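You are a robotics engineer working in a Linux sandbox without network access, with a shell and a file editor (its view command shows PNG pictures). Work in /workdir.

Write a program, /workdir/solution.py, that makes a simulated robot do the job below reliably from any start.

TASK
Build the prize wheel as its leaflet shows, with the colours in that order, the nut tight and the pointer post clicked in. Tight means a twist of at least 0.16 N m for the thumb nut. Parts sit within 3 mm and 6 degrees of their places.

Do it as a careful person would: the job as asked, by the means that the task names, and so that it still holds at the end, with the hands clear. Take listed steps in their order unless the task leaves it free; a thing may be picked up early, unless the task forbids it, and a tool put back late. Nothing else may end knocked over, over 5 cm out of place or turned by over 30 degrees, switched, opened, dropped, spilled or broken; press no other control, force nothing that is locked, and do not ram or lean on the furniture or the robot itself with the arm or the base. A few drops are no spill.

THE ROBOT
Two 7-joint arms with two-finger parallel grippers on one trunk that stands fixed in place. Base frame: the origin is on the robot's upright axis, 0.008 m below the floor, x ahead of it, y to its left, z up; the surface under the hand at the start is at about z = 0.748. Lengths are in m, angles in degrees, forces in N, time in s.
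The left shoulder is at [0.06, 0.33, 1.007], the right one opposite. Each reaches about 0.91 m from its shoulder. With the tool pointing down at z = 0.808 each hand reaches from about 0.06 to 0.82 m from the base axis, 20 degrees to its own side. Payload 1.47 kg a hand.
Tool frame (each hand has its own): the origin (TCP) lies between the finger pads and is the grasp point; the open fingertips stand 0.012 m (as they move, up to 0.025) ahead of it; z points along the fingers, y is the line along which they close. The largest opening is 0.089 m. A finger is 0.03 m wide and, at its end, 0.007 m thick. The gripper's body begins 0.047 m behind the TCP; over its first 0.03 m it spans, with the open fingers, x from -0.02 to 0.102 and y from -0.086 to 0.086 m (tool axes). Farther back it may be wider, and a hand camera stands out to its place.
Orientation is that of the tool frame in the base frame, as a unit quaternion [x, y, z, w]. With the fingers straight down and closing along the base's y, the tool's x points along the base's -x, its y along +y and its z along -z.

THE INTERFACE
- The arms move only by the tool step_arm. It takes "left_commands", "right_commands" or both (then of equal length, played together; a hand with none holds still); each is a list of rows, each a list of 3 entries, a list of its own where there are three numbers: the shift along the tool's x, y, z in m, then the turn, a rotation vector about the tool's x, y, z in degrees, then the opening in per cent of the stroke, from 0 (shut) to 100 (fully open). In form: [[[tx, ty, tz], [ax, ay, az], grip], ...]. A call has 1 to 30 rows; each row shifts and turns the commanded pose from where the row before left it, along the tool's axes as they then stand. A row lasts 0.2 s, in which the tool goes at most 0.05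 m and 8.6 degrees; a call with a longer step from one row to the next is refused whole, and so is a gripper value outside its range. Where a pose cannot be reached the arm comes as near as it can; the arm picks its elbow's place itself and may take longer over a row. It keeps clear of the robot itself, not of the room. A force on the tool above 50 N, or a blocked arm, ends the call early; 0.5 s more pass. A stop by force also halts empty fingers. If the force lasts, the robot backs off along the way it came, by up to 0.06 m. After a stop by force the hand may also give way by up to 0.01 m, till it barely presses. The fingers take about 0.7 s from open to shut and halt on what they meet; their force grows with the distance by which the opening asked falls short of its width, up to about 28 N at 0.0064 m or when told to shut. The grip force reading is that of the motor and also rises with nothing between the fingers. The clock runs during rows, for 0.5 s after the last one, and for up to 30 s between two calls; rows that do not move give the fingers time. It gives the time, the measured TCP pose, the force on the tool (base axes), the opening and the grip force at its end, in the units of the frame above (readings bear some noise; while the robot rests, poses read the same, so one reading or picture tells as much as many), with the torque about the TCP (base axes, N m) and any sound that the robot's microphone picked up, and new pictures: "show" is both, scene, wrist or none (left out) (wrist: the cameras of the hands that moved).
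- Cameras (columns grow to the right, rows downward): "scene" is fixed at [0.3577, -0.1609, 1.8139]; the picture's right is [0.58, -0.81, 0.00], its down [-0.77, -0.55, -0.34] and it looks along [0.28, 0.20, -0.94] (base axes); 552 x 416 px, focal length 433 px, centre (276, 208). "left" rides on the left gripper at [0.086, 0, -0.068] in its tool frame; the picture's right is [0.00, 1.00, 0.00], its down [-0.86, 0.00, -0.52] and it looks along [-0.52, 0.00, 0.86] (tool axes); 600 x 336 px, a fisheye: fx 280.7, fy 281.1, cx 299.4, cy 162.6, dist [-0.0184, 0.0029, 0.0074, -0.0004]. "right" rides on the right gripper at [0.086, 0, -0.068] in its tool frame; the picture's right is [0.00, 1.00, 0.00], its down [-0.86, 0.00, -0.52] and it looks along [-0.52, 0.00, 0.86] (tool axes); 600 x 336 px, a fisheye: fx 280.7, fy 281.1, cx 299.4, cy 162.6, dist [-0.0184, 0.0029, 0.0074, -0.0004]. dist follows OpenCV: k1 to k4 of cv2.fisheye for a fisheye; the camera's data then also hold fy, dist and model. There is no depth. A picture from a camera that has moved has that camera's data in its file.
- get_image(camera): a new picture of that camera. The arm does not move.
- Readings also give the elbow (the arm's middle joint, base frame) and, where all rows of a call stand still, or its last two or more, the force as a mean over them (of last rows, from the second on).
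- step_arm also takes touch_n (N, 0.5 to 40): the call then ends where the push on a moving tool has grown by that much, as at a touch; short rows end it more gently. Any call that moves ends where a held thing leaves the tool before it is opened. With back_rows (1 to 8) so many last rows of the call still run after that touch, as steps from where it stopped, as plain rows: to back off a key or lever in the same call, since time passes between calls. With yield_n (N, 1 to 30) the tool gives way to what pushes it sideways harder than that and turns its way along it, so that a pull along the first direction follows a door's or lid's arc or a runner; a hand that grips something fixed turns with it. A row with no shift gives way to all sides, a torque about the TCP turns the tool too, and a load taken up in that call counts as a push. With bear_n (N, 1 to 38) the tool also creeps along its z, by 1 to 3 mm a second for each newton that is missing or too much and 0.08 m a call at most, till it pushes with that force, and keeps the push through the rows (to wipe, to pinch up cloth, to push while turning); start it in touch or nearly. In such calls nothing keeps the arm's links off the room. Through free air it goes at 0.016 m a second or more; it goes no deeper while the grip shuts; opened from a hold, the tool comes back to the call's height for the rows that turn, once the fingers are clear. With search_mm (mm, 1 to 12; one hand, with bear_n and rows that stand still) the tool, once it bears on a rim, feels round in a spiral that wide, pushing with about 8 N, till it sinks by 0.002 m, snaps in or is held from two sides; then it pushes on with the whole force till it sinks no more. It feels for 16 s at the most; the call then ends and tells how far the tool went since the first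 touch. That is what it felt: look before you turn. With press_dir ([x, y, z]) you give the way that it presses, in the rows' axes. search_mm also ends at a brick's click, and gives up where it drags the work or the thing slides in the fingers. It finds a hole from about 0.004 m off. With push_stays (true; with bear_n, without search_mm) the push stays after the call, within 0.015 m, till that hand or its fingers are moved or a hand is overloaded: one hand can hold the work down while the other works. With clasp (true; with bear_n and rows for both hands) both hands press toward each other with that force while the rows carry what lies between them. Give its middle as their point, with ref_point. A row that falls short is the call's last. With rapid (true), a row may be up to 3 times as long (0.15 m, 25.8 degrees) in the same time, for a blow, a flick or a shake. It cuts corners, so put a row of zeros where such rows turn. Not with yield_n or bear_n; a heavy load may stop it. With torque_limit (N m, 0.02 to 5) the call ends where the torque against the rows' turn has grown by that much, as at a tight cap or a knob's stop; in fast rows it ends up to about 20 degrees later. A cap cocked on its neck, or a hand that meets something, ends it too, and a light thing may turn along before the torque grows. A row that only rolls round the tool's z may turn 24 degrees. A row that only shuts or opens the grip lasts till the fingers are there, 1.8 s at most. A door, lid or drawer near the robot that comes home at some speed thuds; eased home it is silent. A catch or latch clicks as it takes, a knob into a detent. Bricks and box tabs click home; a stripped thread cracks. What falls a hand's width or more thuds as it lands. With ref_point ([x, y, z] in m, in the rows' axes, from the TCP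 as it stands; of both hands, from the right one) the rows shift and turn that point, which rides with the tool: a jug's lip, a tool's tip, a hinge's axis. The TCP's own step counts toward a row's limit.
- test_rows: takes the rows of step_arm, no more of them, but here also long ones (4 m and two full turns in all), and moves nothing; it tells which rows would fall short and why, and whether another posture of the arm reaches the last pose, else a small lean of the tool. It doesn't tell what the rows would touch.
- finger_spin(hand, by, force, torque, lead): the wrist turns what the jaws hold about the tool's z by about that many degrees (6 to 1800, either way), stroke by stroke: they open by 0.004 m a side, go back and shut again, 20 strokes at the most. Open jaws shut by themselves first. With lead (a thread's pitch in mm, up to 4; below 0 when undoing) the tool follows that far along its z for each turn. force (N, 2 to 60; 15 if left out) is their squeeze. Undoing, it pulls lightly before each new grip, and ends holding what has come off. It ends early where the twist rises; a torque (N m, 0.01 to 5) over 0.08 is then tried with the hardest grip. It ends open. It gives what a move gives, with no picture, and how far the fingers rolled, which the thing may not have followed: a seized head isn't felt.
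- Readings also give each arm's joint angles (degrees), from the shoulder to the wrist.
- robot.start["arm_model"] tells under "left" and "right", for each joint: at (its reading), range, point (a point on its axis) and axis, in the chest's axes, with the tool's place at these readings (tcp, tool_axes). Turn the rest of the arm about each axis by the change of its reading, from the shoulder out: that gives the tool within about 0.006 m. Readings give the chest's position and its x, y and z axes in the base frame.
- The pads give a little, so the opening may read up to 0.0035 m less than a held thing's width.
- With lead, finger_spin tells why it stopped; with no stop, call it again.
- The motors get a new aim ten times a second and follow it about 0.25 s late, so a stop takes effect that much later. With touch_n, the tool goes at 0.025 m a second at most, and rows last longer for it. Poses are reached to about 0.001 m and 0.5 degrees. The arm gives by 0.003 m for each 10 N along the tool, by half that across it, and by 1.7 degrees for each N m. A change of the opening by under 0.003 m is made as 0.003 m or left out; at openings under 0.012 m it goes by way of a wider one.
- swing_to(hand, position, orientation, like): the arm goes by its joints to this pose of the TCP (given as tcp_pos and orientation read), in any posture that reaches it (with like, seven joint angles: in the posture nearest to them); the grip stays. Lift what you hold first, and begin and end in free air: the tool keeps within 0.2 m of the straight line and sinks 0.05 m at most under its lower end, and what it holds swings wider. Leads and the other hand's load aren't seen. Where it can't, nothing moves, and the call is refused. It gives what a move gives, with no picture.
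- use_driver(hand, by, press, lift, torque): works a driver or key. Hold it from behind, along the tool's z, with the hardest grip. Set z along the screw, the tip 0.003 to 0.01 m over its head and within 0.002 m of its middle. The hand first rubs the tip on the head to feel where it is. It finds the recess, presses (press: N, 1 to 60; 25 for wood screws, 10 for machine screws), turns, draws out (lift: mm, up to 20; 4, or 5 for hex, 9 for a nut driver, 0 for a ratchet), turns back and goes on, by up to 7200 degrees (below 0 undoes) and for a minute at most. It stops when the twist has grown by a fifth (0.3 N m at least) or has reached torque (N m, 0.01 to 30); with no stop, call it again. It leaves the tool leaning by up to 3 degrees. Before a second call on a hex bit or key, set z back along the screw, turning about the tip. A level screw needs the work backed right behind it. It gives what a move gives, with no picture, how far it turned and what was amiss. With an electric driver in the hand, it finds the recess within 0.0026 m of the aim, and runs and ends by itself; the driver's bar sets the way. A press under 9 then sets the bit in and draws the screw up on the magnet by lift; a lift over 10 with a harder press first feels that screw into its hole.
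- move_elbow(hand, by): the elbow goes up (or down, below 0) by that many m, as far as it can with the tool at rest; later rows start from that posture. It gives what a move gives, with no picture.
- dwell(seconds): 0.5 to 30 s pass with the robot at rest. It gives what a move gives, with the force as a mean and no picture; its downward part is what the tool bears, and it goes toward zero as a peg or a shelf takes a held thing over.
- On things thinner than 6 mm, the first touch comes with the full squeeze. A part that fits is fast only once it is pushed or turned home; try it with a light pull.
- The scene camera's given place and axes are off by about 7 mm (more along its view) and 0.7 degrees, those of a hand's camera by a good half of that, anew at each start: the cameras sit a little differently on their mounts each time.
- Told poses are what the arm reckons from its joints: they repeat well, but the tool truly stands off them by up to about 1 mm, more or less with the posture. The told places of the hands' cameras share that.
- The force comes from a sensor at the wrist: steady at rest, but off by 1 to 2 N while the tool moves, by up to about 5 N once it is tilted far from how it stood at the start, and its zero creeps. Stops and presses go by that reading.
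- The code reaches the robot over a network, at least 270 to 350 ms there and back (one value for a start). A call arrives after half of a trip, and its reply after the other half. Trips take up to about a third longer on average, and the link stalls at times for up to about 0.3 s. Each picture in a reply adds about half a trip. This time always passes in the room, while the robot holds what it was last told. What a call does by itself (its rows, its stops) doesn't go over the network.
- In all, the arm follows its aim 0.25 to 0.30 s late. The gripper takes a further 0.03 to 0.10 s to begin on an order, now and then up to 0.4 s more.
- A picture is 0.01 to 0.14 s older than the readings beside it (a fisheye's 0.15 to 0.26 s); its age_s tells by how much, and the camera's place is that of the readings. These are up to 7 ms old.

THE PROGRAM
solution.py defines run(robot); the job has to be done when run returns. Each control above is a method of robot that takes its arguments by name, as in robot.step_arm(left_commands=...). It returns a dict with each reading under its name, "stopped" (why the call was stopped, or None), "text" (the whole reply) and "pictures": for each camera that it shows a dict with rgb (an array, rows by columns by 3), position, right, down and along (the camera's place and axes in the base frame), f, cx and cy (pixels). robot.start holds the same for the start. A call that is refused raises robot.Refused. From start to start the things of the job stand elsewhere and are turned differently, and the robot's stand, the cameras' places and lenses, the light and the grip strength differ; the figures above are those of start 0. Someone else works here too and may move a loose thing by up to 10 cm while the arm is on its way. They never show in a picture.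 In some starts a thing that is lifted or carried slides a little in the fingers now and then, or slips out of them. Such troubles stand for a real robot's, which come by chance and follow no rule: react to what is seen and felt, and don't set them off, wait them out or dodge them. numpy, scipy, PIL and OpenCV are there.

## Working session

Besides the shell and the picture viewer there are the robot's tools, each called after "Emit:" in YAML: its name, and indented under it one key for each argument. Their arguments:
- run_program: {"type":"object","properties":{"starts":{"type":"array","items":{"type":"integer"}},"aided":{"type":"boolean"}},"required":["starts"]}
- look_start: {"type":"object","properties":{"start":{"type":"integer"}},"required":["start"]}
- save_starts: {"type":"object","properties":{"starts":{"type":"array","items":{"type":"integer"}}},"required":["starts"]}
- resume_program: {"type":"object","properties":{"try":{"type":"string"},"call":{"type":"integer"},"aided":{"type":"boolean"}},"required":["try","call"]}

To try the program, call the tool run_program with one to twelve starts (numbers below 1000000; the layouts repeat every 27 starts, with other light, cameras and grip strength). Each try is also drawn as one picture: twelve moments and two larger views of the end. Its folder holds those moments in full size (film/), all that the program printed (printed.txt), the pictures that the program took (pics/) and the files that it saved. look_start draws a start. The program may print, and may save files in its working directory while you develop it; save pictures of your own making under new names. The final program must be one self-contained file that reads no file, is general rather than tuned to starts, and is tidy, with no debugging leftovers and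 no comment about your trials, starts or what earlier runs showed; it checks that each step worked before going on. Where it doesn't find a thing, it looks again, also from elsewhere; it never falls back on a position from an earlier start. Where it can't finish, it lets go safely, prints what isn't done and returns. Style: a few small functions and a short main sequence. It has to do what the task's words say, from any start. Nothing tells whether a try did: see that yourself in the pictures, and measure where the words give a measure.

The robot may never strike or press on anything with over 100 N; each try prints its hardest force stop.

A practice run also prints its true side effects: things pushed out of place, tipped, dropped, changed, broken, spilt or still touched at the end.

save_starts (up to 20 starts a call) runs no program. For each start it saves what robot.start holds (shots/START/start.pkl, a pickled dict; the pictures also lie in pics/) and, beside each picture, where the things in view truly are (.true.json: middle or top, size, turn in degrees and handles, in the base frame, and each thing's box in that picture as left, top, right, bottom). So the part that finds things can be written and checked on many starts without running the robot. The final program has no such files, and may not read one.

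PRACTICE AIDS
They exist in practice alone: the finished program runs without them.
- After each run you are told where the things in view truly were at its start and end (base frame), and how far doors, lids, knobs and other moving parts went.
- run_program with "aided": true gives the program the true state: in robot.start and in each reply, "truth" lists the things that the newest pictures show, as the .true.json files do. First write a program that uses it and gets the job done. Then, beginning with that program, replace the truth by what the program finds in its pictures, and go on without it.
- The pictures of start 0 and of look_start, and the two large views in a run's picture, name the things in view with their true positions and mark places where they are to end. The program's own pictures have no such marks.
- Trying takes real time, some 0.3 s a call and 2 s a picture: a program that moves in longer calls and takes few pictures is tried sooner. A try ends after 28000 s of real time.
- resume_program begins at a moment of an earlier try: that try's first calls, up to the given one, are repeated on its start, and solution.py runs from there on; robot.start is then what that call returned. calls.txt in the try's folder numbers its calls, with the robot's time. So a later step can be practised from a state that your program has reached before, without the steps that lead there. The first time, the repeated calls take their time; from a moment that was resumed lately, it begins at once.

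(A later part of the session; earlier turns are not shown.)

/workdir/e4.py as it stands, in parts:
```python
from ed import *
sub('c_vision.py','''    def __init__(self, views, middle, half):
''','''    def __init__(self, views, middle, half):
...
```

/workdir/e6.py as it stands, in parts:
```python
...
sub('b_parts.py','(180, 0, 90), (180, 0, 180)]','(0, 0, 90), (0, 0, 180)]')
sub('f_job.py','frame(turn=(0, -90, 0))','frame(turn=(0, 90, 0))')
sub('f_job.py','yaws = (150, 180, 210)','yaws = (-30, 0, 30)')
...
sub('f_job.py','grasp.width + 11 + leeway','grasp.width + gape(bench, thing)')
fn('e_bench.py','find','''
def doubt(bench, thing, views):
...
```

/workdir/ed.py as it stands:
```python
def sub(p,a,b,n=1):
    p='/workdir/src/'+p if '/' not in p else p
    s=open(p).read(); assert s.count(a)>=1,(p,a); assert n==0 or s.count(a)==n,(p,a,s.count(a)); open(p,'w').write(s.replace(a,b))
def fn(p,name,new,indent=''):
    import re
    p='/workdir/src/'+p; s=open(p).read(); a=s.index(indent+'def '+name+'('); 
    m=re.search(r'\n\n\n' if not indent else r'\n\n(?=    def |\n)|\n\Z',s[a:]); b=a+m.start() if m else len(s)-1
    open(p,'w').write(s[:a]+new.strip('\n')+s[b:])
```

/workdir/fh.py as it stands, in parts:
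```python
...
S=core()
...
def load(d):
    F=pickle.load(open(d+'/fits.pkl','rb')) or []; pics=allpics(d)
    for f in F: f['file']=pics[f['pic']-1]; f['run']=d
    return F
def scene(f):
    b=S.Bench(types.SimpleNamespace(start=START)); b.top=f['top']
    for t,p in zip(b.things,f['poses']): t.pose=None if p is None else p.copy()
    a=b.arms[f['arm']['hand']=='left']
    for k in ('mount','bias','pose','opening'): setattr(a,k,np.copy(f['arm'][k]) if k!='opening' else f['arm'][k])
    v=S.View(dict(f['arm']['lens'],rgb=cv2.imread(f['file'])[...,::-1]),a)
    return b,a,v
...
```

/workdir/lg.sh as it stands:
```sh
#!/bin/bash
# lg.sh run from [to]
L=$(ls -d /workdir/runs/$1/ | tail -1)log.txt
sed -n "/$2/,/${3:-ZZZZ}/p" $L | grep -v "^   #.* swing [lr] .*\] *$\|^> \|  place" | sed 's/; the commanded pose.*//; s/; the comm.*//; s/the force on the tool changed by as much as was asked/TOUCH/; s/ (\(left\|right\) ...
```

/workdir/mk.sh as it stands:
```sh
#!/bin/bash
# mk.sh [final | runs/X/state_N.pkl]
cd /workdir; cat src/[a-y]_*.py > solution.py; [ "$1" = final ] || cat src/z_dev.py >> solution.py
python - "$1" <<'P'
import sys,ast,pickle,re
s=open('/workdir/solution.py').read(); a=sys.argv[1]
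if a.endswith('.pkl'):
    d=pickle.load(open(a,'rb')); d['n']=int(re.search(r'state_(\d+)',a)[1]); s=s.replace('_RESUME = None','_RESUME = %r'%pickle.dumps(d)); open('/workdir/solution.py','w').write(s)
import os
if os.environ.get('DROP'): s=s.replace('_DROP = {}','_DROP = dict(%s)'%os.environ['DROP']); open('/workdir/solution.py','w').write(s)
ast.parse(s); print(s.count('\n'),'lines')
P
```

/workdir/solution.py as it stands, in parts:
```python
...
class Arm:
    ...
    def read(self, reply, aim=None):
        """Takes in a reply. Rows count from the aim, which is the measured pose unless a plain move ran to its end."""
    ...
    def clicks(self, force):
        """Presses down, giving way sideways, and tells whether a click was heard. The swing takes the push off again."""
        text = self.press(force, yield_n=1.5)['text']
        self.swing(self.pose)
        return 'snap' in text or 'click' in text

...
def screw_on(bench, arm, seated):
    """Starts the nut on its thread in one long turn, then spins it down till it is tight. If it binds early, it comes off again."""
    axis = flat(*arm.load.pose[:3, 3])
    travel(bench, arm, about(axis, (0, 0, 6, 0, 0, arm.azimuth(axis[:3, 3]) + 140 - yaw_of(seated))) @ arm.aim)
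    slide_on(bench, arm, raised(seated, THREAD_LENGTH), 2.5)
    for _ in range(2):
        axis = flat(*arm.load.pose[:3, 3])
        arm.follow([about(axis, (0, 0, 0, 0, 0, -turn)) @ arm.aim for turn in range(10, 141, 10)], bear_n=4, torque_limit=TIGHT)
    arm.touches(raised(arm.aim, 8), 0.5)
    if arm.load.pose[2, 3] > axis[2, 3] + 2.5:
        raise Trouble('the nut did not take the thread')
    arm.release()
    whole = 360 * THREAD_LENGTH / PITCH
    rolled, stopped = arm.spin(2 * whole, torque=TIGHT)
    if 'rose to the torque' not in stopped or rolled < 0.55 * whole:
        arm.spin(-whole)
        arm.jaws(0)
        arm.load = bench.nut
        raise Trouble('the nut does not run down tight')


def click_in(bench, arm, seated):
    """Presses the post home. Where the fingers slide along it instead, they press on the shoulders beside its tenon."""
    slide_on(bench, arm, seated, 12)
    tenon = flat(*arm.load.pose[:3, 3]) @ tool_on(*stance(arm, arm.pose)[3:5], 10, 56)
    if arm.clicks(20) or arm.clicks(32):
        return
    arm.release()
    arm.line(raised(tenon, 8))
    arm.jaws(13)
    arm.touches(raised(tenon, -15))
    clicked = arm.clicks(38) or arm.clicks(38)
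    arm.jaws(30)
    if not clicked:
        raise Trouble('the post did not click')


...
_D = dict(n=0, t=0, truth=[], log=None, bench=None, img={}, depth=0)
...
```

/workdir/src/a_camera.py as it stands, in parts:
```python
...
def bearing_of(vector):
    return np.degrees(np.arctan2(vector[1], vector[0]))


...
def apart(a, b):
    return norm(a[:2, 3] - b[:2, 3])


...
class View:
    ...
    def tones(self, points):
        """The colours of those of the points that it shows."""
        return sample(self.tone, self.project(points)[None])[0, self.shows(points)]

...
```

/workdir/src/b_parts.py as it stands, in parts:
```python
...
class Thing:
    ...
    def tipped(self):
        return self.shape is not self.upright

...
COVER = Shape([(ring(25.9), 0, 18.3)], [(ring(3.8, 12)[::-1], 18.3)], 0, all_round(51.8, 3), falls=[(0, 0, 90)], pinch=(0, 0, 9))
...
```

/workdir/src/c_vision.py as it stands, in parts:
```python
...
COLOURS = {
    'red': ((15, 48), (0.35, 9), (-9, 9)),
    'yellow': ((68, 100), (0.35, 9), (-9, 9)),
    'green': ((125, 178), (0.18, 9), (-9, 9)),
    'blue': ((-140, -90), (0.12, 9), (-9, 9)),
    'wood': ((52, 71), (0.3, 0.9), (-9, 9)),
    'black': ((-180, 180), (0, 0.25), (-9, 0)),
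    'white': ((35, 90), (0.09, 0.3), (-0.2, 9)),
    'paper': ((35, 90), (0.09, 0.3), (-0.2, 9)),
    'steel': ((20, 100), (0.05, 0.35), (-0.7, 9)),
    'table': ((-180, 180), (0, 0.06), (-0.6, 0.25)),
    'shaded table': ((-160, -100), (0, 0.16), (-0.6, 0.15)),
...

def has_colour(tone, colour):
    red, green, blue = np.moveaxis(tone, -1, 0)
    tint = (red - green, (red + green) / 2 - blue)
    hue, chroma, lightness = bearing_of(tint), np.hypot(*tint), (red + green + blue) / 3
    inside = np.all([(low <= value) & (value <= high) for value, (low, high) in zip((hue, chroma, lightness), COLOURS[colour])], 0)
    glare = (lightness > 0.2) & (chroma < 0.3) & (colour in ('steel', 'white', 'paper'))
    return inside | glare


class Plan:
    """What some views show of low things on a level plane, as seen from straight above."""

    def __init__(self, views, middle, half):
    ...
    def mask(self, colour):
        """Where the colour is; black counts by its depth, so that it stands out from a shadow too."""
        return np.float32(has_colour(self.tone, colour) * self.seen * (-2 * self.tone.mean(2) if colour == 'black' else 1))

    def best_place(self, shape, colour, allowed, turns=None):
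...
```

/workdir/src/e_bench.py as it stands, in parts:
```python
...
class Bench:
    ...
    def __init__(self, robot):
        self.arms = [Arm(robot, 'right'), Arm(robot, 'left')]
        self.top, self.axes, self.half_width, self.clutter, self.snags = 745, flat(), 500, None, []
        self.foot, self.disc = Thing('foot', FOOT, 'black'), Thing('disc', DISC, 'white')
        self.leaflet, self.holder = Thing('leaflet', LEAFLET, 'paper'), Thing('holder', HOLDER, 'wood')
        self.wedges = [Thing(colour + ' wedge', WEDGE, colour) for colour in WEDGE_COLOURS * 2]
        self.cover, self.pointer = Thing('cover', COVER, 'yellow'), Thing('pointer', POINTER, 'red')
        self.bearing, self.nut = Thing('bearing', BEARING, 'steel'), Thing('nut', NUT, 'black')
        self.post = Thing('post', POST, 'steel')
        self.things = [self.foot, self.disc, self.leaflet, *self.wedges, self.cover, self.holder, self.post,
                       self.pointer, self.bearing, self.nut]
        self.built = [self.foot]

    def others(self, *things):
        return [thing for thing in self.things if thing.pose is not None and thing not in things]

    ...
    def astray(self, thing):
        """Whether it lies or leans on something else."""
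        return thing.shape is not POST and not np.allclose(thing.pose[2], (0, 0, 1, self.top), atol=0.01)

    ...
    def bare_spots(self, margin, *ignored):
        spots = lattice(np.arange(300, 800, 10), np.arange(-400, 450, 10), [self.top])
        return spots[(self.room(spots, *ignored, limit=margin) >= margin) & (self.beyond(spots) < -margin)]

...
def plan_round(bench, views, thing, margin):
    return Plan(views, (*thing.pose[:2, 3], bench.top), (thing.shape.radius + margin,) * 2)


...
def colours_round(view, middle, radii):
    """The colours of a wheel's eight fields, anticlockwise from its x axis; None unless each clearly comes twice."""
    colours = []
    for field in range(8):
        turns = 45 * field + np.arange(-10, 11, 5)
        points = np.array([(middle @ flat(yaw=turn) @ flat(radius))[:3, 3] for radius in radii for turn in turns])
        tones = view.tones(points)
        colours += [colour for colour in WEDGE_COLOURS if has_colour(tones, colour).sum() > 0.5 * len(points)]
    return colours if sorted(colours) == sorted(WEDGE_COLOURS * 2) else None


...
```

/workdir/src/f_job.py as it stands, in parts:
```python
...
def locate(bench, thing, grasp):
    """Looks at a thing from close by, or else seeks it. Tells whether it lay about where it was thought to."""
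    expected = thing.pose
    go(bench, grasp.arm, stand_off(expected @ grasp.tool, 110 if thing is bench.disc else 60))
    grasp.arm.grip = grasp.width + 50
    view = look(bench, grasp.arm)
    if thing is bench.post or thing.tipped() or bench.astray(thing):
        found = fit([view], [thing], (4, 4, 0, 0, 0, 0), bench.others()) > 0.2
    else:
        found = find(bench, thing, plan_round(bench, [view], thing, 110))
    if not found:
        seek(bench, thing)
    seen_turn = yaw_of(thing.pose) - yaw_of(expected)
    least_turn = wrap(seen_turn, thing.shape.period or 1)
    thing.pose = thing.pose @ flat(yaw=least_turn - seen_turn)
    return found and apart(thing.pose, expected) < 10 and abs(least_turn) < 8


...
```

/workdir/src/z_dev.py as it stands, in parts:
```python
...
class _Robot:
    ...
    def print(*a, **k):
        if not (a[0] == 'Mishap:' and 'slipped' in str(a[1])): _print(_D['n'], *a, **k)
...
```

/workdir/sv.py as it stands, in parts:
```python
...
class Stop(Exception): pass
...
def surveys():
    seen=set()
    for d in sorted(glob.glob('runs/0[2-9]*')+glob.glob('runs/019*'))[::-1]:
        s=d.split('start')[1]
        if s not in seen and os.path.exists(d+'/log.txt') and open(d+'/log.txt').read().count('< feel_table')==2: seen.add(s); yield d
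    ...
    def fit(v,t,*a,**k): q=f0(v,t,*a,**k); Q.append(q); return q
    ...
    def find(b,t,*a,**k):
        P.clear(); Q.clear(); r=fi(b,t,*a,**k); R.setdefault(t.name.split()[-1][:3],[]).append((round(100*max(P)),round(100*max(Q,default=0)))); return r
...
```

```bash
cd /workdir && cp -r src src_bak4 && python - <<'E'
from ed import *
sub('c_vision.py',"""    'green': ((125, 178), (0.18, 9), (-9, 9)),
    'blue': ((-140, -90), (0.12, 9), (-9, 9)),
""","""    'green': ((112, 178), (0.18, 9), (-9, 9)),
    'blue': ((-140, -85), (0.12, 9), (-9, 9)),
""")
sub('c_vision.py',"""    'white': ((35, 90), (0.09, 0.3), (-0.2, 9)),
    'paper': ((35, 90), (0.09, 0.3), (-0.2, 9)),
    'steel': ((20, 100), (0.05, 0.35), (-0.7, 9)),
""","""    'white': ((-180, 180), (0, 0.3), (-0.2, 9)),
    'paper': ((-180, 180), (0, 0.3), (-0.2, 9)),
    'steel': ((-180, 180), (0, 0.35), (-0.7, 9)),
    'brass': ((60, 110), (0, 9), (-9, 9)),
""")
fn('c_vision.py','has_colour','''
def has_colour(tone, colour):
    """Black counts by its depth, pale and shiny things by their warmth or glare: so they stand out in any light or shadow."""
    red, green, blue = np.moveaxis(tone, -1, 0)
    tint = (red - green, (red + green) / 2 - blue)
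    hue, chroma, lightness = bearing_of(tint), np.hypot(*tint), (red + green + blue) / 3
    inside = np.all([(low <= value) & (value <= high) for value, (low, high) in zip((hue, chroma, lightness), COLOURS[colour])], 0)
    if colour in ('white', 'paper', 'steel', 'brass'):
        glare = (lightness > 0.15) & (chroma < 0.3)
        return (inside | glare) * np.clip((red - blue) / 0.11 + lightness.clip(0) / 0.3, -1, 1.2)
    return inside * (-2 * lightness if colour == 'black' else 1)
''')
sub('c_vision.py','''        """Where the colour is; black counts by its depth, so that it stands out from a shadow too."""
        return np.float32(has_colour(self.tone, colour) * self.seen * (-2 * self.tone.mean(2) if colour == 'black' else 1))
''','''        return np.float32(has_colour(self.tone, colour) * self.seen)
''')
sub('e_bench.py',"Thing('cover', COVER, 'yellow')","Thing('cover', COVER, 'brass')")
E
cut -c1-140 sv_old.txt
(timeout 570 python sv.py 'start\d*[02468]$' > sv_a.txt & timeout 570 python sv.py 'start\d*[13579]$' > sv_b.txt; wait); echo; cat sv_a.txt sv_b.txt
```

```text
32 foo 91/69 dis 83/49 lea 44/67 wed 78/64 cov 95/60 hol 78/74 poi 86/64 bea 76/60 nut 92/61 
31 foo 92/65 dis 79/41 lea 37/55 wed 81/58 cov 94/47 hol 74/70 poi 85/52 bea 31/0 nut 89/71 ['bearing']
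30 foo 92/67 dis 84/42 lea 41/77 wed 81/67 cov 31/0 hol 79/76 poi 86/63 bea 48/0 nut 91/71 ['cover', 'bearing']
29 foo 89/74 dis 81/46 lea 44/71 wed 79/66 cov 94/51 hol 78/77 poi 86/52 bea 71/64 nut 93/76 
28 foo 93/77 dis 82/49 lea 43/72 wed 81/67 cov 95/62 hol 77/81 poi 90/69 bea 75/66 nut 92/73 
27 foo 90/70 dis 84/45 lea 41/71 wed 80/63 cov 93/54 hol 79/76 poi 88/52 bea 86/74 nut 90/80 
9 foo 92/67 dis 83/48 lea 45/75 wed 77/52 cov 95/61 hol 82/72 poi 89/57 bea 73/65 nut 93/72 
20 foo 91/67 dis 83/40 lea 43/67 wed 83/60 cov 94/58 hol 80/76 poi 78/55 bea 75/72 nut 89/81 
3 foo 92/71 dis 84/43 lea 44/78 wed 82/67 cov 91/56 hol 80/77 poi 87/57 bea 78/68 nut 91/70 
7 foo 89/72 dis 81/45 lea 42/67 wed 81/66 cov 93/45 hol 75/74 poi 88/51 bea 76/65 nut 89/79 
24 foo 88/76 dis 81/60 lea 42/80 wed 82/64 cov 89/60 hol 76/80 poi 85/57 bea 80/73 nut 90/83 
22 foo 93/64 dis 81/33 lea 43/65 wed 80/62 cov 94/58 hol 77/62 poi 83/54 bea 79/62 nut 91/68 
16 foo 92/65 dis 84/39 lea 40/64 wed 79/54 cov 93/54 hol 79/68 poi 90/56 bea 41/0 nut 92/57 ['bearing']
12 foo 91/74 dis 83/46 lea 40/69 wed 83/52 cov 94/59 hol 79/78 poi 90/48 bea 80/71 nut 91/78 
26 foo 91/65 dis 83/42 lea 40/61 wed 82/58 cov 95/53 hol 75/72 poi 90/58 bea 82/73 nut 91/72 
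25 foo 92/77 dis 82/42 lea 41/63 wed 81/60 cov 94/47 hol 76/75 poi 83/56 bea 76/62 nut 92/53 
23 foo 92/64 dis 84/44 lea 42/73 wed 81/61 cov 94/60 hol 77/75 poi 89/50 bea 79/69 nut 94/71 
21 foo 90/72 dis 85/42 lea 42/81 wed 81/68 cov 94/59 hol 77/73 poi 88/52 bea 77/71 nut 90/70 
2 foo 88/76 dis 79/53 lea 42/71 wed 80/66 cov 93/55 hol 78/84 poi 86/57 bea 74/70 nut 89/70 
15 foo 91/70 dis 82/48 lea 42/70 wed 76/68 cov 89/56 hol 82/74 poi 89/58 bea 78/68 nut 93/77 
14 foo 93/72 dis 85/40 lea 42/72 wed 76/60 cov 93/49 hol 76/69 poi 87/49 bea 83/65 nut 92/74 
19 foo 92/76 dis 83/55 lea 42/61 wed 82/65 cov 91/53 hol 81/74 poi 89/61 bea 68/70 nut 84/66 
18 foo 92/65 dis 81/36 lea 40/69 wed 84/63 cov 94/66 hol 77/66 poi 85/47 bea 78/72 nut 91/72 
17 foo 91/75 dis 80/52 lea 44/68 wed 82/63 cov 94/65 hol 79/79 poi 87/64 bea 75/67 nut 92/75 
13 foo 90/69 dis 83/46 lea 43/71 wed 81/65 cov 92/61 hol 75/70 poi 91/54 bea 84/72 nut 92/72 
11 foo 89/73 dis 83/55 lea 42/81 wed 81/63 cov 95/62 hol 75/77 poi 87/60 bea 83/77 nut 92/82 
10 foo 90/72 dis 85/48 lea 42/75 wed 80/71 cov 93/60 hol 75/80 poi 88/61 bea 74/68 nut 89/82 
8 foo 92/70 dis 81/41 lea 41/62 wed 83/61 cov 94/52 hol 79/73 poi 89/54 bea 71/64 nut 94/65 
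6 foo 92/72 dis 84/41 lea 44/73 wed 81/67 cov 93/57 hol 77/77 poi 91/61 bea 76/70 nut 89/80 
5 foo 92/62 dis 81/42 lea 42/65 wed 80/60 cov 95/66 hol 78/63 poi 86/56 bea 73/67 nut 93/70 
4 foo 91/79 dis 84/57 lea 43/71 wed 80/69 cov 95/57 hol 77/77 poi 86/60 bea 78/72 nut 88/84 
1 foo 93/75 dis 81/40 lea 43/73 wed 80/66 cov 95/59 hol 76/74 poi 90/67 bea 75/67 nut 93/70 
0 foo 90/68 dis 84/43 lea 40/64 wed 78/62 cov 92/57 hol 76/72 poi 88/51 bea 86/74 nut 89/76 

32 foo 91/69 dis 84/49 lea 52/67 wed 78/64 cov 95/68 hol 78/74 poi 86/64 bea 80/60 nut 92/61 
30 foo 92/67 dis 85/42 lea 58/77 wed 81/67 cov 90/79 hol 79/76 poi 86/63 bea 82/67 nut 91/71 
28 foo 93/77 dis 85/49 lea 53/72 wed 81/67 cov 95/78 hol 77/81 poi 90/69 bea 76/66 nut 92/73 
20 foo 91/67 dis 85/40 lea 55/67 wed 83/60 cov 95/81 hol 80/76 poi 78/55 bea 83/72 nut 89/81 
24 foo 88/76 dis 86/60 lea 52/80 wed 82/64 cov 89/87 hol 76/80 poi 85/57 bea 84/73 nut 90/83 
22 foo 93/64 dis 84/33 lea 48/65 wed 81/62 cov 94/71 hol 77/62 poi 83/54 bea 90/62 nut 91/68 
16 foo 92/65 dis 86/39 lea 56/64 wed 80/54 cov 95/66 hol 79/68 poi 90/56 bea 76/60 nut 92/57 
12 foo 91/74 dis 85/46 lea 49/69 wed 83/52 cov 95/79 hol 79/78 poi 90/48 bea 83/71 nut 91/78 
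26 foo 91/65 dis 84/42 lea 52/61 wed 82/58 cov 95/64 hol 75/72 poi 90/58 bea 84/73 nut 91/72 
2 foo 88/76 dis 78/53 lea 53/71 wed 80/66 cov 93/74 hol 78/84 poi 86/57 bea 77/70 nut 89/70 
14 foo 93/72 dis 88/40 lea 53/72 wed 77/60 cov 95/71 hol 76/69 poi 87/49 bea 84/65 nut 92/74 
18 foo 92/65 dis 83/36 lea 54/69 wed 84/63 cov 95/75 hol 77/66 poi 85/47 bea 86/72 nut 91/72 
10 foo 90/72 dis 86/48 lea 49/75 wed 80/71 cov 94/80 hol 75/80 poi 88/61 bea 75/68 nut 89/82 
8 foo 92/70 dis 82/41 lea 52/62 wed 83/61 cov 94/68 hol 79/73 poi 89/54 bea 74/64 nut 94/65 
6 foo 92/72 dis 86/41 lea 51/73 wed 81/67 cov 94/75 hol 77/77 poi 91/61 bea 80/71 nut 89/80 
4 foo 91/79 dis 86/57 lea 53/71 wed 81/69 cov 95/81 hol 77/77 poi 86/60 bea 81/72 nut 88/84 
0 foo 90/68 dis 86/43 lea 44/64 wed 79/62 cov 92/77 hol 76/72 poi 88/51 bea 90/74 nut 89/76 
31 foo 92/65 dis 84/41 lea 54/56 wed 81/58 cov 95/63 hol 74/70 poi 85/52 bea 74/56 nut 89/71 
29 foo 89/74 dis 83/46 lea 54/71 wed 80/66 cov 94/72 hol 78/77 poi 86/52 bea 75/64 nut 93/76 
27 foo 90/70 dis 85/45 lea 47/71 wed 81/63 cov 93/78 hol 79/76 poi 88/52 bea 89/74 nut 90/80 
9 foo 92/67 dis 85/48 lea 56/75 wed 79/52 cov 95/76 hol 82/72 poi 89/57 bea 78/65 nut 93/72 
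3 foo 92/71 dis 86/43 lea 52/78 wed 83/67 cov 92/81 hol 80/77 poi 87/57 bea 81/68 nut 91/70 
7 foo 89/72 dis 84/45 lea 50/67 wed 81/66 cov 94/66 hol 75/74 poi 88/51 bea 80/65 nut 89/79 
25 foo 92/77 dis 82/42 lea 54/63 wed 82/60 cov 94/67 hol 76/75 poi 83/56 bea 83/62 nut 92/53 
23 foo 92/64 dis 86/44 lea 50/73 wed 82/61 cov 94/75 hol 77/75 poi 89/50 bea 86/69 nut 94/71 
21 foo 90/72 dis 87/42 lea 51/81 wed 81/68 cov 94/82 hol 77/73 poi 88/52 bea 78/71 nut 90/70 
15 foo 91/70 dis 83/48 lea 50/70 wed 78/68 cov 90/84 hol 82/74 poi 89/58 bea 82/68 nut 93/77 
19 foo 92/76 dis 85/55 lea 53/61 wed 82/65 cov 91/73 hol 81/74 poi 89/61 bea 72/70 nut 84/66 
17 foo 91/75 dis 82/52 lea 56/68 wed 82/63 cov 94/80 hol 79/79 poi 87/64 bea 80/67 nut 92/75 
13 foo 90/69 dis 85/46 lea 52/71 wed 81/65 cov 94/78 hol 75/70 poi 91/54 bea 87/72 nut 92/72 
11 foo 89/73 dis 85/55 lea 53/81 wed 83/63 cov 95/83 hol 75/77 poi 87/60 bea 86/77 nut 92/82 
5 foo 92/62 dis 84/42 lea 55/65 wed 80/60 cov 95/79 hol 78/63 poi 86/56 bea 81/67 nut 93/70 
1 foo 93/75 dis 83/40 lea 52/73 wed 80/66 cov 95/73 hol 76/74 poi 90/67 bea 76/67 nut 93/70 
```

```bash
cd /workdir && cat > t_loc.py <<'E'
from sv import *
bp=S.Plan.best_place; P=[]
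def best_place(self,*a): r=bp(self,*a); P.append(r[0]); return r
S.Plan.best_place=best_place; R={}
for d in surveys():
    if not os.path.exists(d+'/fits.pkl'): continue
    for f in load(d):
        if f.get('seek') or f['things'][0] not in (1,11,15) or len(f['things'])>1: continue
        b,a,v=scene(f); t=b.things[f['things'][0]]; p0=t.pose
        if tuple(f['spread'][:2])==(6,6):
            tab=v.tones(b.bare_spots(15))
            if len(tab)<20: continue
            v.tone-=np.median(tab,0); P.clear(); ok=S.find(b,t,S.plan_round(b,[v],t,110)); R.setdefault(t.name+' place',[]).append((round(float(P[0]),2),d[5:],f['n'],bool(ok),round(S.apart(p0,t.pose))))
        elif t is b.cover:
            o=[b.things[i] for i in f['others']]; q=S.fit([v],[t],f['spread'],o,f['pivot']); p1=t.pose; t.pose=p0; t.colour='yellow'; q0=S.fit([v],[t],f['spread'],o,f['pivot'])
            R.setdefault('cover '+str(f['spread'][:2]),[]).append((round(float(q),2),round(float(q0),2),d[5:],f['n'])); R.setdefault('cover diff '+str(f['spread'][:2]),[]).append((-round(float(S.apart(p1,t.pose)),1),d[5:],f['n']))
for k,r in R.items(): print(k,len(r),sorted(r)[:4])
E
timeout 560 python t_loc.py
```

```text
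bearing place 39 [(0.6, '024_start16', 92, True, 1), (0.61, '022_start25', 76, True, 2), (0.63, '029_start9', 74, True, 2), (0.63, '030_start32', 74, True, 0)]
disc place 39 [(0.73, '022_start25', 100, True, 1), (0.78, '019_start1', 91, True, 1), (0.79, '022_start21', 87, True, 1), (0.81, '019_start8', 87, True, 1)]
cover place 30 [(0.85, '022_start26', 299, True, 2), (0.87, '030_start29', 333, True, 3), (0.89, '019_start5', 269, True, 4), (0.9, '019_start4', 260, True, 1)]
cover (4, 2) 26 [(0.51, 0.29, '021_start18', 296), (0.51, 0.3, '022_start14', 287), (0.52, 0.32, '030_start28', 353), (0.53, 0.27, '022_start2', 340)]
cover diff (4, 2) 26 [(-0.9, '021_start17', 268), (-0.9, '022_start15', 381), (-0.9, '029_start20', 490), (-0.8, '022_start2', 340)]
cover (4, 4) 32 [(0.53, 0.39, '022_start26', 316), (0.54, 0.48, '028_start3', 668), (0.62, 0.54, '030_start28', 360), (0.63, 0.46, '019_start8', 324)]
cover diff (4, 4) 32 [(-0.9, '019_start4', 278), (-0.7, '030_start31', 356), (-0.6, '022_start26', 316), (-0.4, '021_start11', 299)]
cover (3, 2) 6 [(0.48, 0.26, '019_start8', 317), (0.55, 0.31, '019_start6', 334), (0.55, 0.33, '019_start0', 284), (0.6, 0.36, '019_start1', 303)]
cover diff (3, 2) 6 [(-0.5, '019_start4', 271), (-0.4, '019_start0', 284), (-0.2, '019_start6', 334), (-0.2, '019_start8', 317)]
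```

```bash
cd /workdir && python - <<'E'
from ed import *
sub('f_job.py',"""    if thing is bench.post or thing.tipped() or bench.astray(thing):
        found = fit([view], [thing], (4, 4, 0, 0, 0, 0), bench.others()) > 0.2
    else:
        found = find(bench, thing, plan_round(bench, [view], thing, 110))
""","""    on_table = not (thing is bench.post or thing.tipped() or bench.astray(thing))
    found = (on_table and find(bench, thing, plan_round(bench, [view], thing, 110))
             or fit([view], [thing], (4, 4, 0, 0, 0, 0), bench.others()) > (0.45 if on_table else 0.2))
""")
E
python lint.py; for d in runs/02[1-4]* runs/030*; do [ -f $d/log.txt ] && echo -n "${d:5} $(sed -n '/> click_in/,/> check_seat/p' $d/log.txt | grep -o "'bear_n': [0-9]*\|snap" | sed "s/'bear_n': //" | tr '\n' ' '); "; done; echo; W=170 ./lg.sh 030_start27 "> click_in" "> assemble pointer"; ls runs/030_start27/state*
```

```text
unused set()
long []
021_start10 20 32 snap ; 021_start11 20 snap ; 021_start13 20 snap ; 021_start16 ; 021_start17 20 snap ; 021_start18 20 snap ; 021_start19 4 20 32 snap ; 021_start22 4 20 snap ; 022_start14 20 32 snap ; 022_start15 20 32 snap ; 022_start16 4 4 4 ; 022_start2 20 32 snap ; 022_start20 20 32 snap ; 022_start21 4 20 snap ; 022_start23 4 20 snap ; 022_start24 20 32 snap ; 022_start25 20 32 snap ; 022_start26 4 20 snap ; 023_start16 ; 023_start20 ; 023_start24 ; 023_start7 ; 024_start12 4 20 32 snap ; 024_start16 4 4 20 snap ; 024_start20 20 32 snap ; 024_start22 4 20 snap ; 024_start24 20 32 snap ; 024_start7 4 20 snap ; 030_start27 4 20 snap ; 030_start28 20 32 snap ; 030_start29 4 20 snap ; 030_start30 ; 030_start31 20 snap ; 030_start32 4 20 snap ; 
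# 354 888.4 r 15 touch_n: 3 [737.2 -72.4 831.6] F [-0.2, -0.1, 0.0] Tz -0.03 w 17.9 [row 9: TOUCH
# 355 891.3 r 10 bear_n: 4 [737.4 -72.7 818.4] F [-2.4, -0.6, 3.9] Tz -0.04 w 17.9 
# 356 894.2 r 10 bear_n: 20, yield_n: 1.5 [736.5 -72.9 817.4] F [-0.7, 0.0, 18.2] Tz -0.02 w 17.9 [heard: snap]
# 358 896.5 r 1 [736.5 -72.9 817.4] F [-0.1, 0.2, 0.0] Tz -0.02 w 29.9 
# 359 898.2 r 4 [736.5 -72.8 847.3] F [0.1, 0.7, 0.0] Tz -0.05 w 29.9 
# 360 899.6 r 3 [727.8 -73.1 901.4] F [0.2, 0.3, 0.0] Tz -0.03 w 88.9 
# 361 900.9 r 2 show: wrist [727.7 -72.9 900.5] F [0.2, 0.4, 0.0] Tz -0.04 w 88.9 
 fit foot 3 0.56 [ 0.6 -2.2 0. ] [0. 0. 0.9] at [609.6 -69.3 748.2] -1.6 
 fit post 1 0.69 [-0.1 -0.1 0. ] [0. 0. 0.] at [735.1 -72.9 756.2] -1.6 
 fit foot 4 0.6 [-0. -0.1 0. ] [ 0. 0. -0.] at [609.5 -69.3 748.2] -1.6 
runs/030_start27/state_068.pkl
runs/030_start27/state_091.pkl
runs/030_start27/state_113.pkl
runs/030_start27/state_130.pkl
runs/030_start27/state_151.pkl
runs/030_start27/state_169.pkl
runs/030_start27/state_188.pkl
runs/030_start27/state_222.pkl
runs/030_start27/state_241.pkl
runs/030_start27/state_260.pkl
runs/030_start27/state_286.pkl
runs/030_start27/state_309.pkl
runs/030_start27/state_344.pkl
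runs/030_start27/state_361.pkl
```

```bash
cd /workdir && ls runs/030_start28/state* | tail -4; grep -n "> assemble" runs/030_start28/log.txt | tail -4; S=$(ls runs/030_start28/state* | tail -3 | head -1); ./mk.sh $S; python - <<'E'
s=open('/workdir/solution.py').read()
a="if arm.clicks(20) or arm.clicks(32):"; assert a in s; s=s.replace(a,"if arm.clicks(8):")
a="or rolled < 0.55 * whole:"; assert a in s; s=s.replace(a,"or rolled < 0.55 * whole or _D.setdefault('once', [0, 1]).pop():")
open('/workdir/solution.py','w').write(s)
E
echo $S; grep -c . runs/030_start28/calls.txt; sed -n 355,366p runs/030_start28/calls.txt | cut -c1-80
```

```text
runs/030_start28/state_337.pkl
runs/030_start28/state_360.pkl
runs/030_start28/state_408.pkl
runs/030_start28/state_426.pkl
663:> assemble cover disc
704:> assemble nut disc
798:> assemble post foot
837:> assemble pointer foot
1429 lines
runs/030_start28/state_360.pkl
449
355 801.3 s step_arm
356 804.4 s step_arm
357 805.7 s step_arm
358 807.4 s step_arm
359 809.1 s step_arm
360 810.5 s step_arm
361 812.5 s swing_to
362 814.1 s swing_to
363 815.6 s step_arm
364 819.2 s step_arm
365 821.6 s step_arm
366 823.6 s step_arm
```

Emit:
resume_program:
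  try: "030_start28"
  call: 360
  aided: true

```text
start 28: the program ran to its end; ended at 1621 s after 153 calls; force stops 0; side effects: none; picture: runs/034_start28/film.png
truly, at the start (base frame, m): spindle foot middle [0.665, -0.13, 0.773], turned -90.0 degrees; thrust bearing middle [0.777, -0.001, 0.743], turned -116.0 degrees; ribbed disc middle [0.601, -0.361, 0.752], turned -84.0 degrees; red prize wedge middle [0.678, 0.1, 0.751], turned 90.0 degrees; yellow prize wedge middle [0.612, 0.285, 0.751], turned -178.0 degrees; blue prize wedge middle [0.512, 0.012, 0.751], turned -102.0 degrees; green prize wedge middle [0.724, 0.276, 0.751], turned 96.0 degrees; red prize wedge middle [0.644, 0.013, 0.751], turned -99.0 degrees; yellow prize wedge middle [0.393, 0.28, 0.751], turned -96.0 degrees; blue prize wedge middle [0.574, 0.171, 0.751], turned -76.0 degrees; green prize wedge middle [0.428, 0.122, 0.751], turned -65.0 degrees; hub cover middle [0.771, 0.147, 0.747], turned -26.0 degrees; red pointer middle [0.758, -0.417, 0.746], turned -160.0 degrees; thumb nut middle [0.85, 0.174, 0.746], turned 71.0 degrees; pointer post middle [0.771, -0.239, 0.777], turned -90.0 degrees
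truly, at the end (base frame, m): spindle foot middle [0.664, -0.131, 0.773], turned -89.0 degrees; ribbed disc middle [0.633, -0.131, 0.778], turned -89.0 degrees; red prize wedge middle [0.573, -0.132, 0.782], turned 91.0 degrees; yellow prize wedge middle [0.676, -0.087, 0.782], turned -44.0 degrees; blue prize wedge middle [0.632, -0.071, 0.782], turned 1.0 degrees; green prize wedge middle [0.677, -0.174, 0.782], turned -134.0 degrees; red prize wedge middle [0.694, -0.13, 0.782], turned -89.0 degrees; yellow prize wedge middle [0.591, -0.176, 0.782], turned 136.0 degrees; blue prize wedge middle [0.634, -0.192, 0.782], turned -179.0 degrees; green prize wedge middle [0.59, -0.089, 0.782], turned 46.0 degrees; hub cover middle [0.634, -0.131, 0.786], turned -25.0 degrees; red pointer middle [0.739, -0.13, 0.81], turned -90.0 degrees; thumb nut middle [0.633, -0.131, 0.804], turned 93.0 degrees; pointer post middle [0.76, -0.13, 0.781], turned -89.0 degrees; blue plug middle [0.38, 0.455, 0.744], turned -180.0 degrees; yellow plug middle [0.424, 0.523, 0.745], turned -180.0 degrees
# 406 Mishap: the nut does not run down tight
# 422 Mishap: the nut does not go on
calls 513 cpu 10
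```

```bash
cd /workdir && W=190 ./lg.sh 034_start28 "> screw_on" "> assemble pointer" | grep -v "^ fit\|show: wrist\|^<" | cut -c1-175
```

```text
# 395 880.6 r 13 touch_n: 3 [ 633.4 -131. 831.6] F [1.4, 0.8, -3.1] Tz 0.01 w 29.5 [row 12: TOUCH
# 396 884.4 r 14 bear_n: 4, torque_limit: 0.22 [ 633.2 -131.1 831.2] F [0.1, 1.3, 3.8] Tz 0.03 w 29.5 
# 397 888.1 r 14 bear_n: 4, torque_limit: 0.22 [ 633.6 -131.2 830.6] F [0.4, 2.2, 2.8] Tz 0.02 w 29.5 
# 398 890.2 r 16 touch_n: 3 [ 633.5 -131.2 830.6] F [-0.1, 0.5, 0.4] Tz 0.0 w 29.5 [row 6: TOUCH
# 399 891.6 r 1 [ 632.5 -132.2 830.1] F [0.0, -0.2, 0.1] Tz 0.01 w 41.5 
# 400 952.8 finge r by: 900, lead: 1.25, torque: 0.22 [ 633.7 -131.1 827.9] F [0.0, -0.4, 0.0] Tz 0.01 w 44.4 [fingers rolled: 900.0, strokes: 6]
# 401 1013.6 finge r by: 900, lead: 1.25, torque: 0.22 [ 633.9 -131. 825.1] F [0.1, -0.4, 0.0] Tz 0.01 w 44.4 [fingers rolled: 900.0, strokes: 6]
# 402 1036.8 finge r by: 900, lead: 1.25, torque: 0.22 [ 634.7 -130.7 824.9] F [0.0, -0.7, 0.0] Tz 0.0 w 43.9 [fingers rolled: 66.0, strokes: 3, stopped: the twist at the wris
# 403 1110.8 finge r by: -900, lead: -1.25 [ 633.3 -130.7 828.6] F [0.0, -0.5, 0.1] Tz 0.0 w 42.0 [fingers rolled: -891.0, strokes: 7]
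# 404 1185.4 finge r by: -900, lead: -1.25 [ 633.7 -130.9 833. ] F [-0.2, -0.5, 0.1] Tz -0.01 w 42.0 [fingers rolled: -900.0, strokes: 6]
# 405 1229.8 finge r by: -900, lead: -1.25 [ 633.8 -130.8 840.1] F [-0.2, -0.6, 0.0] Tz 0.0 w 27.6 [fingers rolled: -540.0, strokes: 4, stopped: it has come off its thread and
# 406 1230.9 r 1 [ 633.7 -130.8 840. ] F [-0.1, -0.6, 0.0] Tz 0.0 w 27.6 
! TROUBLE screw_on right the nut does not run down tight
# 407 1233.1 r 6 touch_n: 7 [ 634.9 -131.3 860.7] F [-0.2, -0.9, -0.2] Tz 0.0 w 27.6 
# 413 1244.3 r 3 touch_n: 5 [ 630.9 -133.2 845.2] F [-0.1, -0.5, -0.1] Tz 0.0 w 27.6 
# 417 1253.0 r 13 touch_n: 3 [ 635.1 -133.4 839.4] F [0.0, -0.6, 0.4] Tz 0.0 w 27.6 [row 9: TOUCH
# 418 1262.0 r 10 bear_n: 4, search_mm: 3 [ 633.8 -131. 834.8] F [0.4, -0.3, 0.5] Tz -0.01 w 27.6 [went: [-0.0015, 0.0023, -0.0046], row 10: it sank and bears again, or is hel
# 419 1263.4 r 4 touch_n: 3 [ 633.8 -131. 834.8] F [0.0, -0.5, 0.6] Tz 0.01 w 27.6 [row 3: TOUCH
# 420 1280.9 r 10 bear_n: 4, search_mm: 4 [ 633.2 -131.2 834.8] F [-0.5, -0.6, 6.1] Tz 0.0 w 27.6 [went: [-0.0006, -0.0001, -0.0001]]
# 421 1282.4 r 4 touch_n: 3 [ 633.3 -131.2 834.8] F [0.1, -0.5, 1.0] Tz 0.0 w 27.6 [row 3: TOUCH
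# 422 1295.3 r 10 bear_n: 4, search_mm: 5 [ 633.1 -131.4 835. ] F [0.1, -0.9, 0.6] Tz -0.01 w 27.6 [went: [-0.0001, -0.0002, 0.0002], row 10: it sank and bears again, or is he
! TROUBLE slide_on right the nut does not go on
# 423 1297.2 r 5 touch_n: 7 [ 633. -131.1 850.9] F [0.0, -0.5, -0.3] Tz -0.01 w 27.6 
# 428 1305.6 r 16 touch_n: 3 [502. -1. 769.5] F [-0.6, -0.6, 0.7] Tz 0.01 w 27.6 [row 12: TOUCH
# 429 1307.0 r 1 [502. -1. 769.5] F [-0.5, -0.5, 0.0] Tz 0.0 w 40.1 
# 430 1308.7 r 4 [501.9 -1.3 819.1] F [-0.2, -0.5, -0.3] Tz 0.0 w 40.1 
# 431 1310.2 r 1 [502.2 -1.2 819.5] F [-0.4, -0.5, 0.1] Tz 0.01 w 88.3 
# 432 1311.8 l 1 [ 360.6 500.4 1068.1] F [-0.5, -0.3, 0.0] Tz -0.01 w 88.8 
 FIND nut True shape 0 [501.8 -1.2 0. ] 0 lean 0 err [-0.2 -0.2 0.1] 0.0 tilt 0 [(0.79, 2, 17), (0.78, 2, 34), (0.78, 2, 17), (0.78, 2, 17)]
# 442 1334.6 r 13 touch_n: 6 [501.3 -1. 789.5] F [-0.3, -0.5, 0.0] Tz 0.01 w 43.7 
# 443 1337.0 r 7 touch_n: 5 [502.1 -1.5 765.7] F [-0.2, -0.5, 0.4] Tz 0.0 w 43.7 
# 444 1338.2 r 1 [502. -0.9 765.8] F [-0.1, -0.3, 0.4] Tz 0.02 w 28.8 
# 445 1340.2 r 5 touch_n: 7 [501.7 -0.8 784.6] F [-0.2, -0.3, -0.2] Tz 0.01 w 28.8 
# 451 1348.6 r 3 touch_n: 5 [ 634. -132. 844.9] F [-0.2, -0.1, -0.1] Tz 0.01 w 28.1 
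# 455 1357.7 r 12 touch_n: 3 [ 632.4 -131. 831.3] F [0.5, -0.1, 0.5] Tz 0.02 w 28.1 [row 11: TOUCH
# 456 1361.5 r 14 bear_n: 4, torque_limit: 0.22 [ 633.3 -131.3 831.2] F [-0.8, 0.8, 3.0] Tz 0.04 w 28.1 
# 457 1365.3 r 14 bear_n: 4, torque_limit: 0.22 [ 632.6 -131.7 830.4] F [1.6, 1.6, 2.7] Tz 0.03 w 28.1 
# 458 1366.6 r 16 touch_n: 3 [ 632.6 -131.7 830.4] F [5.3, 1.1, -1.6] Tz 0.02 w 28.1 [row 2: TOUCH
# 459 1368.3 r 1 [ 632.6 -131.7 830.3] F [-0.2, -0.4, 0.1] Tz 0.0 w 40.1 
# 460 1429.6 finge r by: 900, lead: 1.25, torque: 0.22 [ 633. -131.4 827.8] F [-0.3, 0.0, 0.3] Tz 0.02 w 42.0 [fingers rolled: 900.0, strokes: 6]
# 461 1491.2 finge r by: 900, lead: 1.25, torque: 0.22 [ 633.1 -131.1 826.5] F [-0.2, 0.1, 0.3] Tz 0.0 w 42.0 [fingers rolled: 900.0, strokes: 6]
# 462 1515.2 finge r by: 900, lead: 1.25, torque: 0.22 [ 632.8 -131.5 826.4] F [-0.4, -0.3, 0.3] Tz 0.0 w 42.0 [fingers rolled: 80.0, strokes: 3, stopped: the twist at the wri
# 463 1517.0 r 4 [ 633. -131.4 856.7] F [-0.2, -0.2, 0.0] Tz 0.01 w 42.0 
# 464 1518.7 r 3 [ 633.2 -131.6 911.9] F [-0.2, 0.0, 0.7] Tz 0.01 w 88.8 
# 470 1530.8 r 2 touch_n: 6 [ 770.5 -239.6 879. ] F [-0.2, -0.3, -0.1] Tz 0.01 w 31.9 
# 471 1535.7 r 20 touch_n: 5 [ 769.8 -239.1 801.7] F [0.0, -0.2, -0.3] Tz 0.01 w 31.9 
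# 472 1537.9 r 1 [ 769.8 -239.1 802.1] F [0.0, 0.0, -0.1] Tz 0.0 w 18.0 
# 473 1540.2 r 7 touch_n: 7 [ 769.4 -240.5 827.7] F [0.0, -0.2, -0.6] Tz 0.0 w 18.0 
# 476 1546.0 r 2 touch_n: 5 [ 759.9 -129.6 831.8] F [-0.3, 0.2, -0.5] Tz -0.01 w 18.0 
# 477 1549.8 r 14 touch_n: 3 [ 759.9 -129.7 807.3] F [-0.3, 0.0, -0.2] Tz 0.01 w 18.0 [row 14: TOUCH
# 478 1552.7 r 10 bear_n: 8, yield_n: 1.5 [ 760. -129.6 807.1] F [-1.7, -0.6, 8.0] Tz 0.02 w 18.0 
# 480 1555.2 r 1 [ 760. -129.7 807.2] F [-0.3, -0.3, -0.2] Tz 0.01 w 30.0 
# 481 1556.5 r 2 [ 760.2 -129.8 835.7] F [-0.3, -0.1, -0.6] Tz 0.0 w 30.0 
# 482 1557.9 r 1 [ 760.4 -129.7 835.8] F [0.0, 0.0, -0.5] Tz 0.01 w 12.7 
# 483 1559.8 r 12 touch_n: 3 [ 760.2 -129.8 829.5] F [-0.4, 0.0, 0.4] Tz 0.01 w 12.7 [row 5: TOUCH
# 484 1564.0 r 10 bear_n: 38, yield_n: 1.5 [ 761. -129.8 828.3] F [-2.2, -0.4, 3.4] Tz -0.01 w 10.3 [heard: snap, stops so far: 1, row 10: the arm was blocked
# 486 1566.5 r 1 [ 760.9 -129.9 828.1] F [-0.3, 0.0, -0.2] Tz 0.0 w 30.5 [stops so far: 1]
# 487 1568.2 r 4 [ 760.9 -130. 858.4] F [-0.1, -0.2, -0.6] Tz 0.01 w 30.5 [stops so far: 1]
# 488 1569.8 r 3 [ 756.4 -130.3 912.6] F [-0.1, -0.1, -0.3] Tz -0.01 w 88.8 [stops so far: 1]
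```

```bash
cd /workdir && for r in 029_start9 029_start20; do echo $r; ls runs/$r/state* | sed 's/.*state_//; s/.pkl//' | tr '\n' ' '; echo; grep "SKIP\|DROP\|TROUBLE\|FIND" runs/$r/log.txt | cut -c1-95 | awk '!s[substr($0,1,45)]++' | head -40; done
```

```text
029_start9
067 089 110 1110 1230 165 214 374 454 532 621 831 888 907 
DROP red wedge 2 3 h 66 err [-16.5   1.3  66.3] 5.4 tilt 0
! TROUBLE bring disc the red wedge slipped out
  FIND red wedge True shape 0 [723.2 120.    0. ] -2 lean 0 err [-0.6  1.   0.3] -0.2 tilt 0 [(
DROP yellow wedge 2 3 h 73 err [ -7.4 -24.6  73.2] 9.8 tilt 0
! TROUBLE bring disc the yellow wedge slipped out
  FIND yellow wedge True shape 0 [622.5 306.9   0. ] -1 lean 0 err [-0.3  0.4  0.3] 0.1 tilt 0 
DROP blue wedge 1 3 h 75 err [-26.9  14.   75. ] 16.5 tilt 0
! TROUBLE bring disc the blue wedge slipped out
  FIND blue wedge True shape 0 [548.7  63.1   0. ] -35 lean 0 err [-0.2  0.2  0.3] -0.5 tilt 0 
! TROUBLE take_hold blue wedge the hand met something above the blue wedge
  FIND blue wedge True shape 0 [548.4  63.2   0. ] -35 lean 0 err [-0.5  0.4  0.3] -0.6 tilt 0 
  FIND blue wedge True shape 0 [548.4  63.1   0. ] -34 lean 0 err [-0.5  0.2  0.3] -0.5 tilt 0 
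  FIND blue wedge True shape 0 [548.5  63.3   0. ] -34 lean 0 err [-0.4  0.4  0.3] -0.5 tilt 0 
  FIND blue wedge True shape 0 [548.5  63.2   0. ] -34 lean 0 err [-0.4  0.3  0.3] -0.5 tilt 0 
  FIND blue wedge True shape 0 [548.2  63.3   0. ] -35 lean 0 err [-0.6  0.4  0.3] -0.5 tilt 0 
! TROUBLE assemble blue wedge disc the blue wedge could not be put in place
SKIP blue wedge
DROP green wedge 0 3 h 74 err [-1.6 -6.6 74.5] -6.1 tilt 0
! TROUBLE bring disc the green wedge slipped out
  FIND green wedge True shape 0 [568.3 132.2   0. ] 153 lean 0 err [0.2 0.5 0.3] -0.6 tilt 0 [(
  FIND green wedge True shape 0 [562.6 141.7   0. ] 156 lean 0 err [-0.   0.9  0.3] 0.0 tilt 0 
DROP red wedge 2 3 h 70 err [ -1.7 -57.4  70.5] 5.5 tilt 0
  FIND red wedge True shape 0 [598.8 131.    0. ] 158 lean 0 err [-0.5  0.2  0.3] -0.2 tilt 0 [
! TROUBLE lift left the red wedge slipped out
  FIND red wedge True shape 0 [598.2 131.    0. ] 156 lean 0 err [-0.5  0.3  0.3] -0.2 tilt 0 [
  FIND yellow wedge True shape 0 [407.1 251.9   0. ] 174 lean 0 err [-0.2  0.9  0.3] 0.1 tilt 0
DROP yellow wedge 0 3 h 74 err [ 48.4 -13.9  75.7] 43.7 tilt 32
  FIND yellow wedge True shape 0 [482.5  26.9   5.5] 162 lean 28 err [10.1 -1.5  6.8] -0.9 tilt
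  FIND blue wedge True shape 0 [548.3  62.1   0. ] -35 lean 0 err [-0.3  0.6  0.3] 0.3 tilt 0 [
  FIND blue wedge True shape 0 [548.1  62.2   0. ] -35 lean 0 err [-0.5  0.8  0.3] 0.2 tilt 0 [
  FIND blue wedge True shape 0 [548.3  62.2   0. ] -35 lean 0 err [-0.3  0.7  0.3] 0.4 tilt 0 [
! TROUBLE fetch blue wedge disc the blue wedge could not be taken
  FIND blue wedge True shape 0 [548.1  61.9   0. ] -35 lean 0 err [-0.5  0.5  0.3] 0.2 tilt 0 [
  FIND blue wedge True shape 0 [548.4  62.    0. ] -35 lean 0 err [-0.2  0.5  0.3] 0.2 tilt 0 [
DROP green wedge 0 3 h 81 err [ 14.8 -12.4  81.4] -39.5 tilt 0
! TROUBLE set_down left the green wedge slipped out
  FIND green wedge True shape 0 [588.5 341.    0. ] 137 lean 0 err [-0.5  0.4  0.3] 0.2 tilt 0 
DROP nut 1 3 h 70 err [ 5.8  2.7 15.2] -0.0 tilt 44
! TROUBLE bring disc the nut slipped out
  FIND nut True shape 2 [763.2 244.    0. ] 0 lean 0 err [-23.8 -45.  -54.7] -0.0 tilt 44 [(0.8
029_start20
069 093 115 165 216 260 305 346 390 434 478 496 560 686 
DROP red wedge 1 3 h 69 err [-29.6 -38.8  69.3] -19.5 tilt 0
! TROUBLE bring disc the red wedge slipped out
  FIND red wedge True shape 0 [709.6 171.6   0. ] 15 lean 0 err [-0.2  0.2  0.3] -0.3 tilt 0 [(
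DROP yellow wedge 1 3 h 76 err [-6.3 -7.8 76.1] -29.7 tilt 0
! TROUBLE bring disc the yellow wedge slipped out
  FIND yellow wedge True shape 0 [355.7 275.8   0. ] -68 lean 0 err [-1.   0.5  0.3] 0.4 tilt 0
DROP blue wedge 0 3 h 76 err [-41.5  12.8  76. ] -12.9 tilt 0
! TROUBLE bring disc the blue wedge slipped out
  FIND blue wedge True shape 0 [718.3 371.9   0. ] 0 lean 0 err [-0.5 -0.1  0.3] -0.1 tilt 0 [(
DROP green wedge 0 3 h 77 err [ 0.2  0.7 76.8] -39.2 tilt 0
! TROUBLE bring disc the green wedge slipped out
  FIND green wedge True shape 0 [500.3 182.1   0. ] -159 lean 0 err [-0.8  0.4  0.3] -0.3 tilt 
DROP red wedge 2 3 h 76 err [ 3.9 -0.5 76.1] 5.3 tilt 0
  FIND red wedge True shape 0 [620.6 275.    0. ] -169 lean 0 err [-1.  -0.   0.3] 0.5 tilt 0 [
DROP yellow wedge 1 3 h 73 err [-6.6  7.8 73.8] -22.6 tilt 0
  FIND yellow wedge True shape 0 [506.6 375.5   0. ] -39 lean 0 err [-0.7 -0.4  0.3] -0.2 tilt 
DROP blue wedge 1 3 h 63 err [ 0.   9.5 63.3] 3.9 tilt 0
  FIND blue wedge True shape 0 [715.4 163.    0. ] -55 lean 0 err [-1.1  0.5  0.3] -0.1 tilt 0 
DROP green wedge 1 3 h 73 err [ 3.   1.  73.3] 2.8 tilt 0
  FIND green wedge True shape 0 [652.  229.5   0. ] -106 lean 0 err [-1.1  0.2  0.3] -0.5 tilt 
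DROP nut 1 3 h 70 err [13.8  0.8 70.3] 0.0 tilt 0
! TROUBLE bring disc the nut slipped out
  FIND nut True shape 0 [463.9  58.9   0. ] 0 lean 0 err [-0.1 -0.1  0.3] -0.0 tilt 0 [(0.74, 2
DROP post 3 5 h 45 err [-31.8  55.5  45.3] -3.4 tilt 90
! TROUBLE bring foot the post slipped out
  FIND post True shape 1 [749.2   3.6   0. ] -175 lean 0 err [3.2 0.6 0.3] -179.5 tilt 90 [(0.7
! TROUBLE take_hold post the hand met something above the post
  FIND post True shape 1 [748.8   3.7   0. ] -174 lean 0 err [2.8 0.7 0.3] -179.4 tilt 90 [(0.7
  FIND post True shape 1 [749.1   3.6   0. ] -174 lean 0 err [3.1 0.6 0.3] -179.3 tilt 90 [(0.7
! TROUBLE take_hold post the fingers missed the post
  FIND post True shape 1 [749.    3.4   0. ] -174 lean 0 err [3.  0.4 0.3] -179.3 tilt 90 [(0.7
! TROUBLE assemble post foot the post could not be put in place
SKIP post
DROP pointer 1 3 h 68 err [-67.3 -13.9  68.2] -172.2 tilt 180
! TROUBLE set_down right the pointer slipped out
  FIND pointer True shape 0 [690.2 -98.6   1.3] -71 lean 15 err [-12.1  36.4   1.6] 177.5 tilt 
! TROUBLE lift right the pointer slipped out
  FIND pointer True shape 4 [ 707.1 -110.6    0. ] 85 lean 0 err [ 3.9 40.7  0.3] -0.2 tilt 180
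DROP pointer 1 3 h 70 err [42.  12.3 70.8] 92.6 tilt 90
  FIND pointer False shape 4 [657.7 -75.7  70.4] 99 lean 41 err [41.8 12.4 70.7] 92.7 tilt 90 [
```

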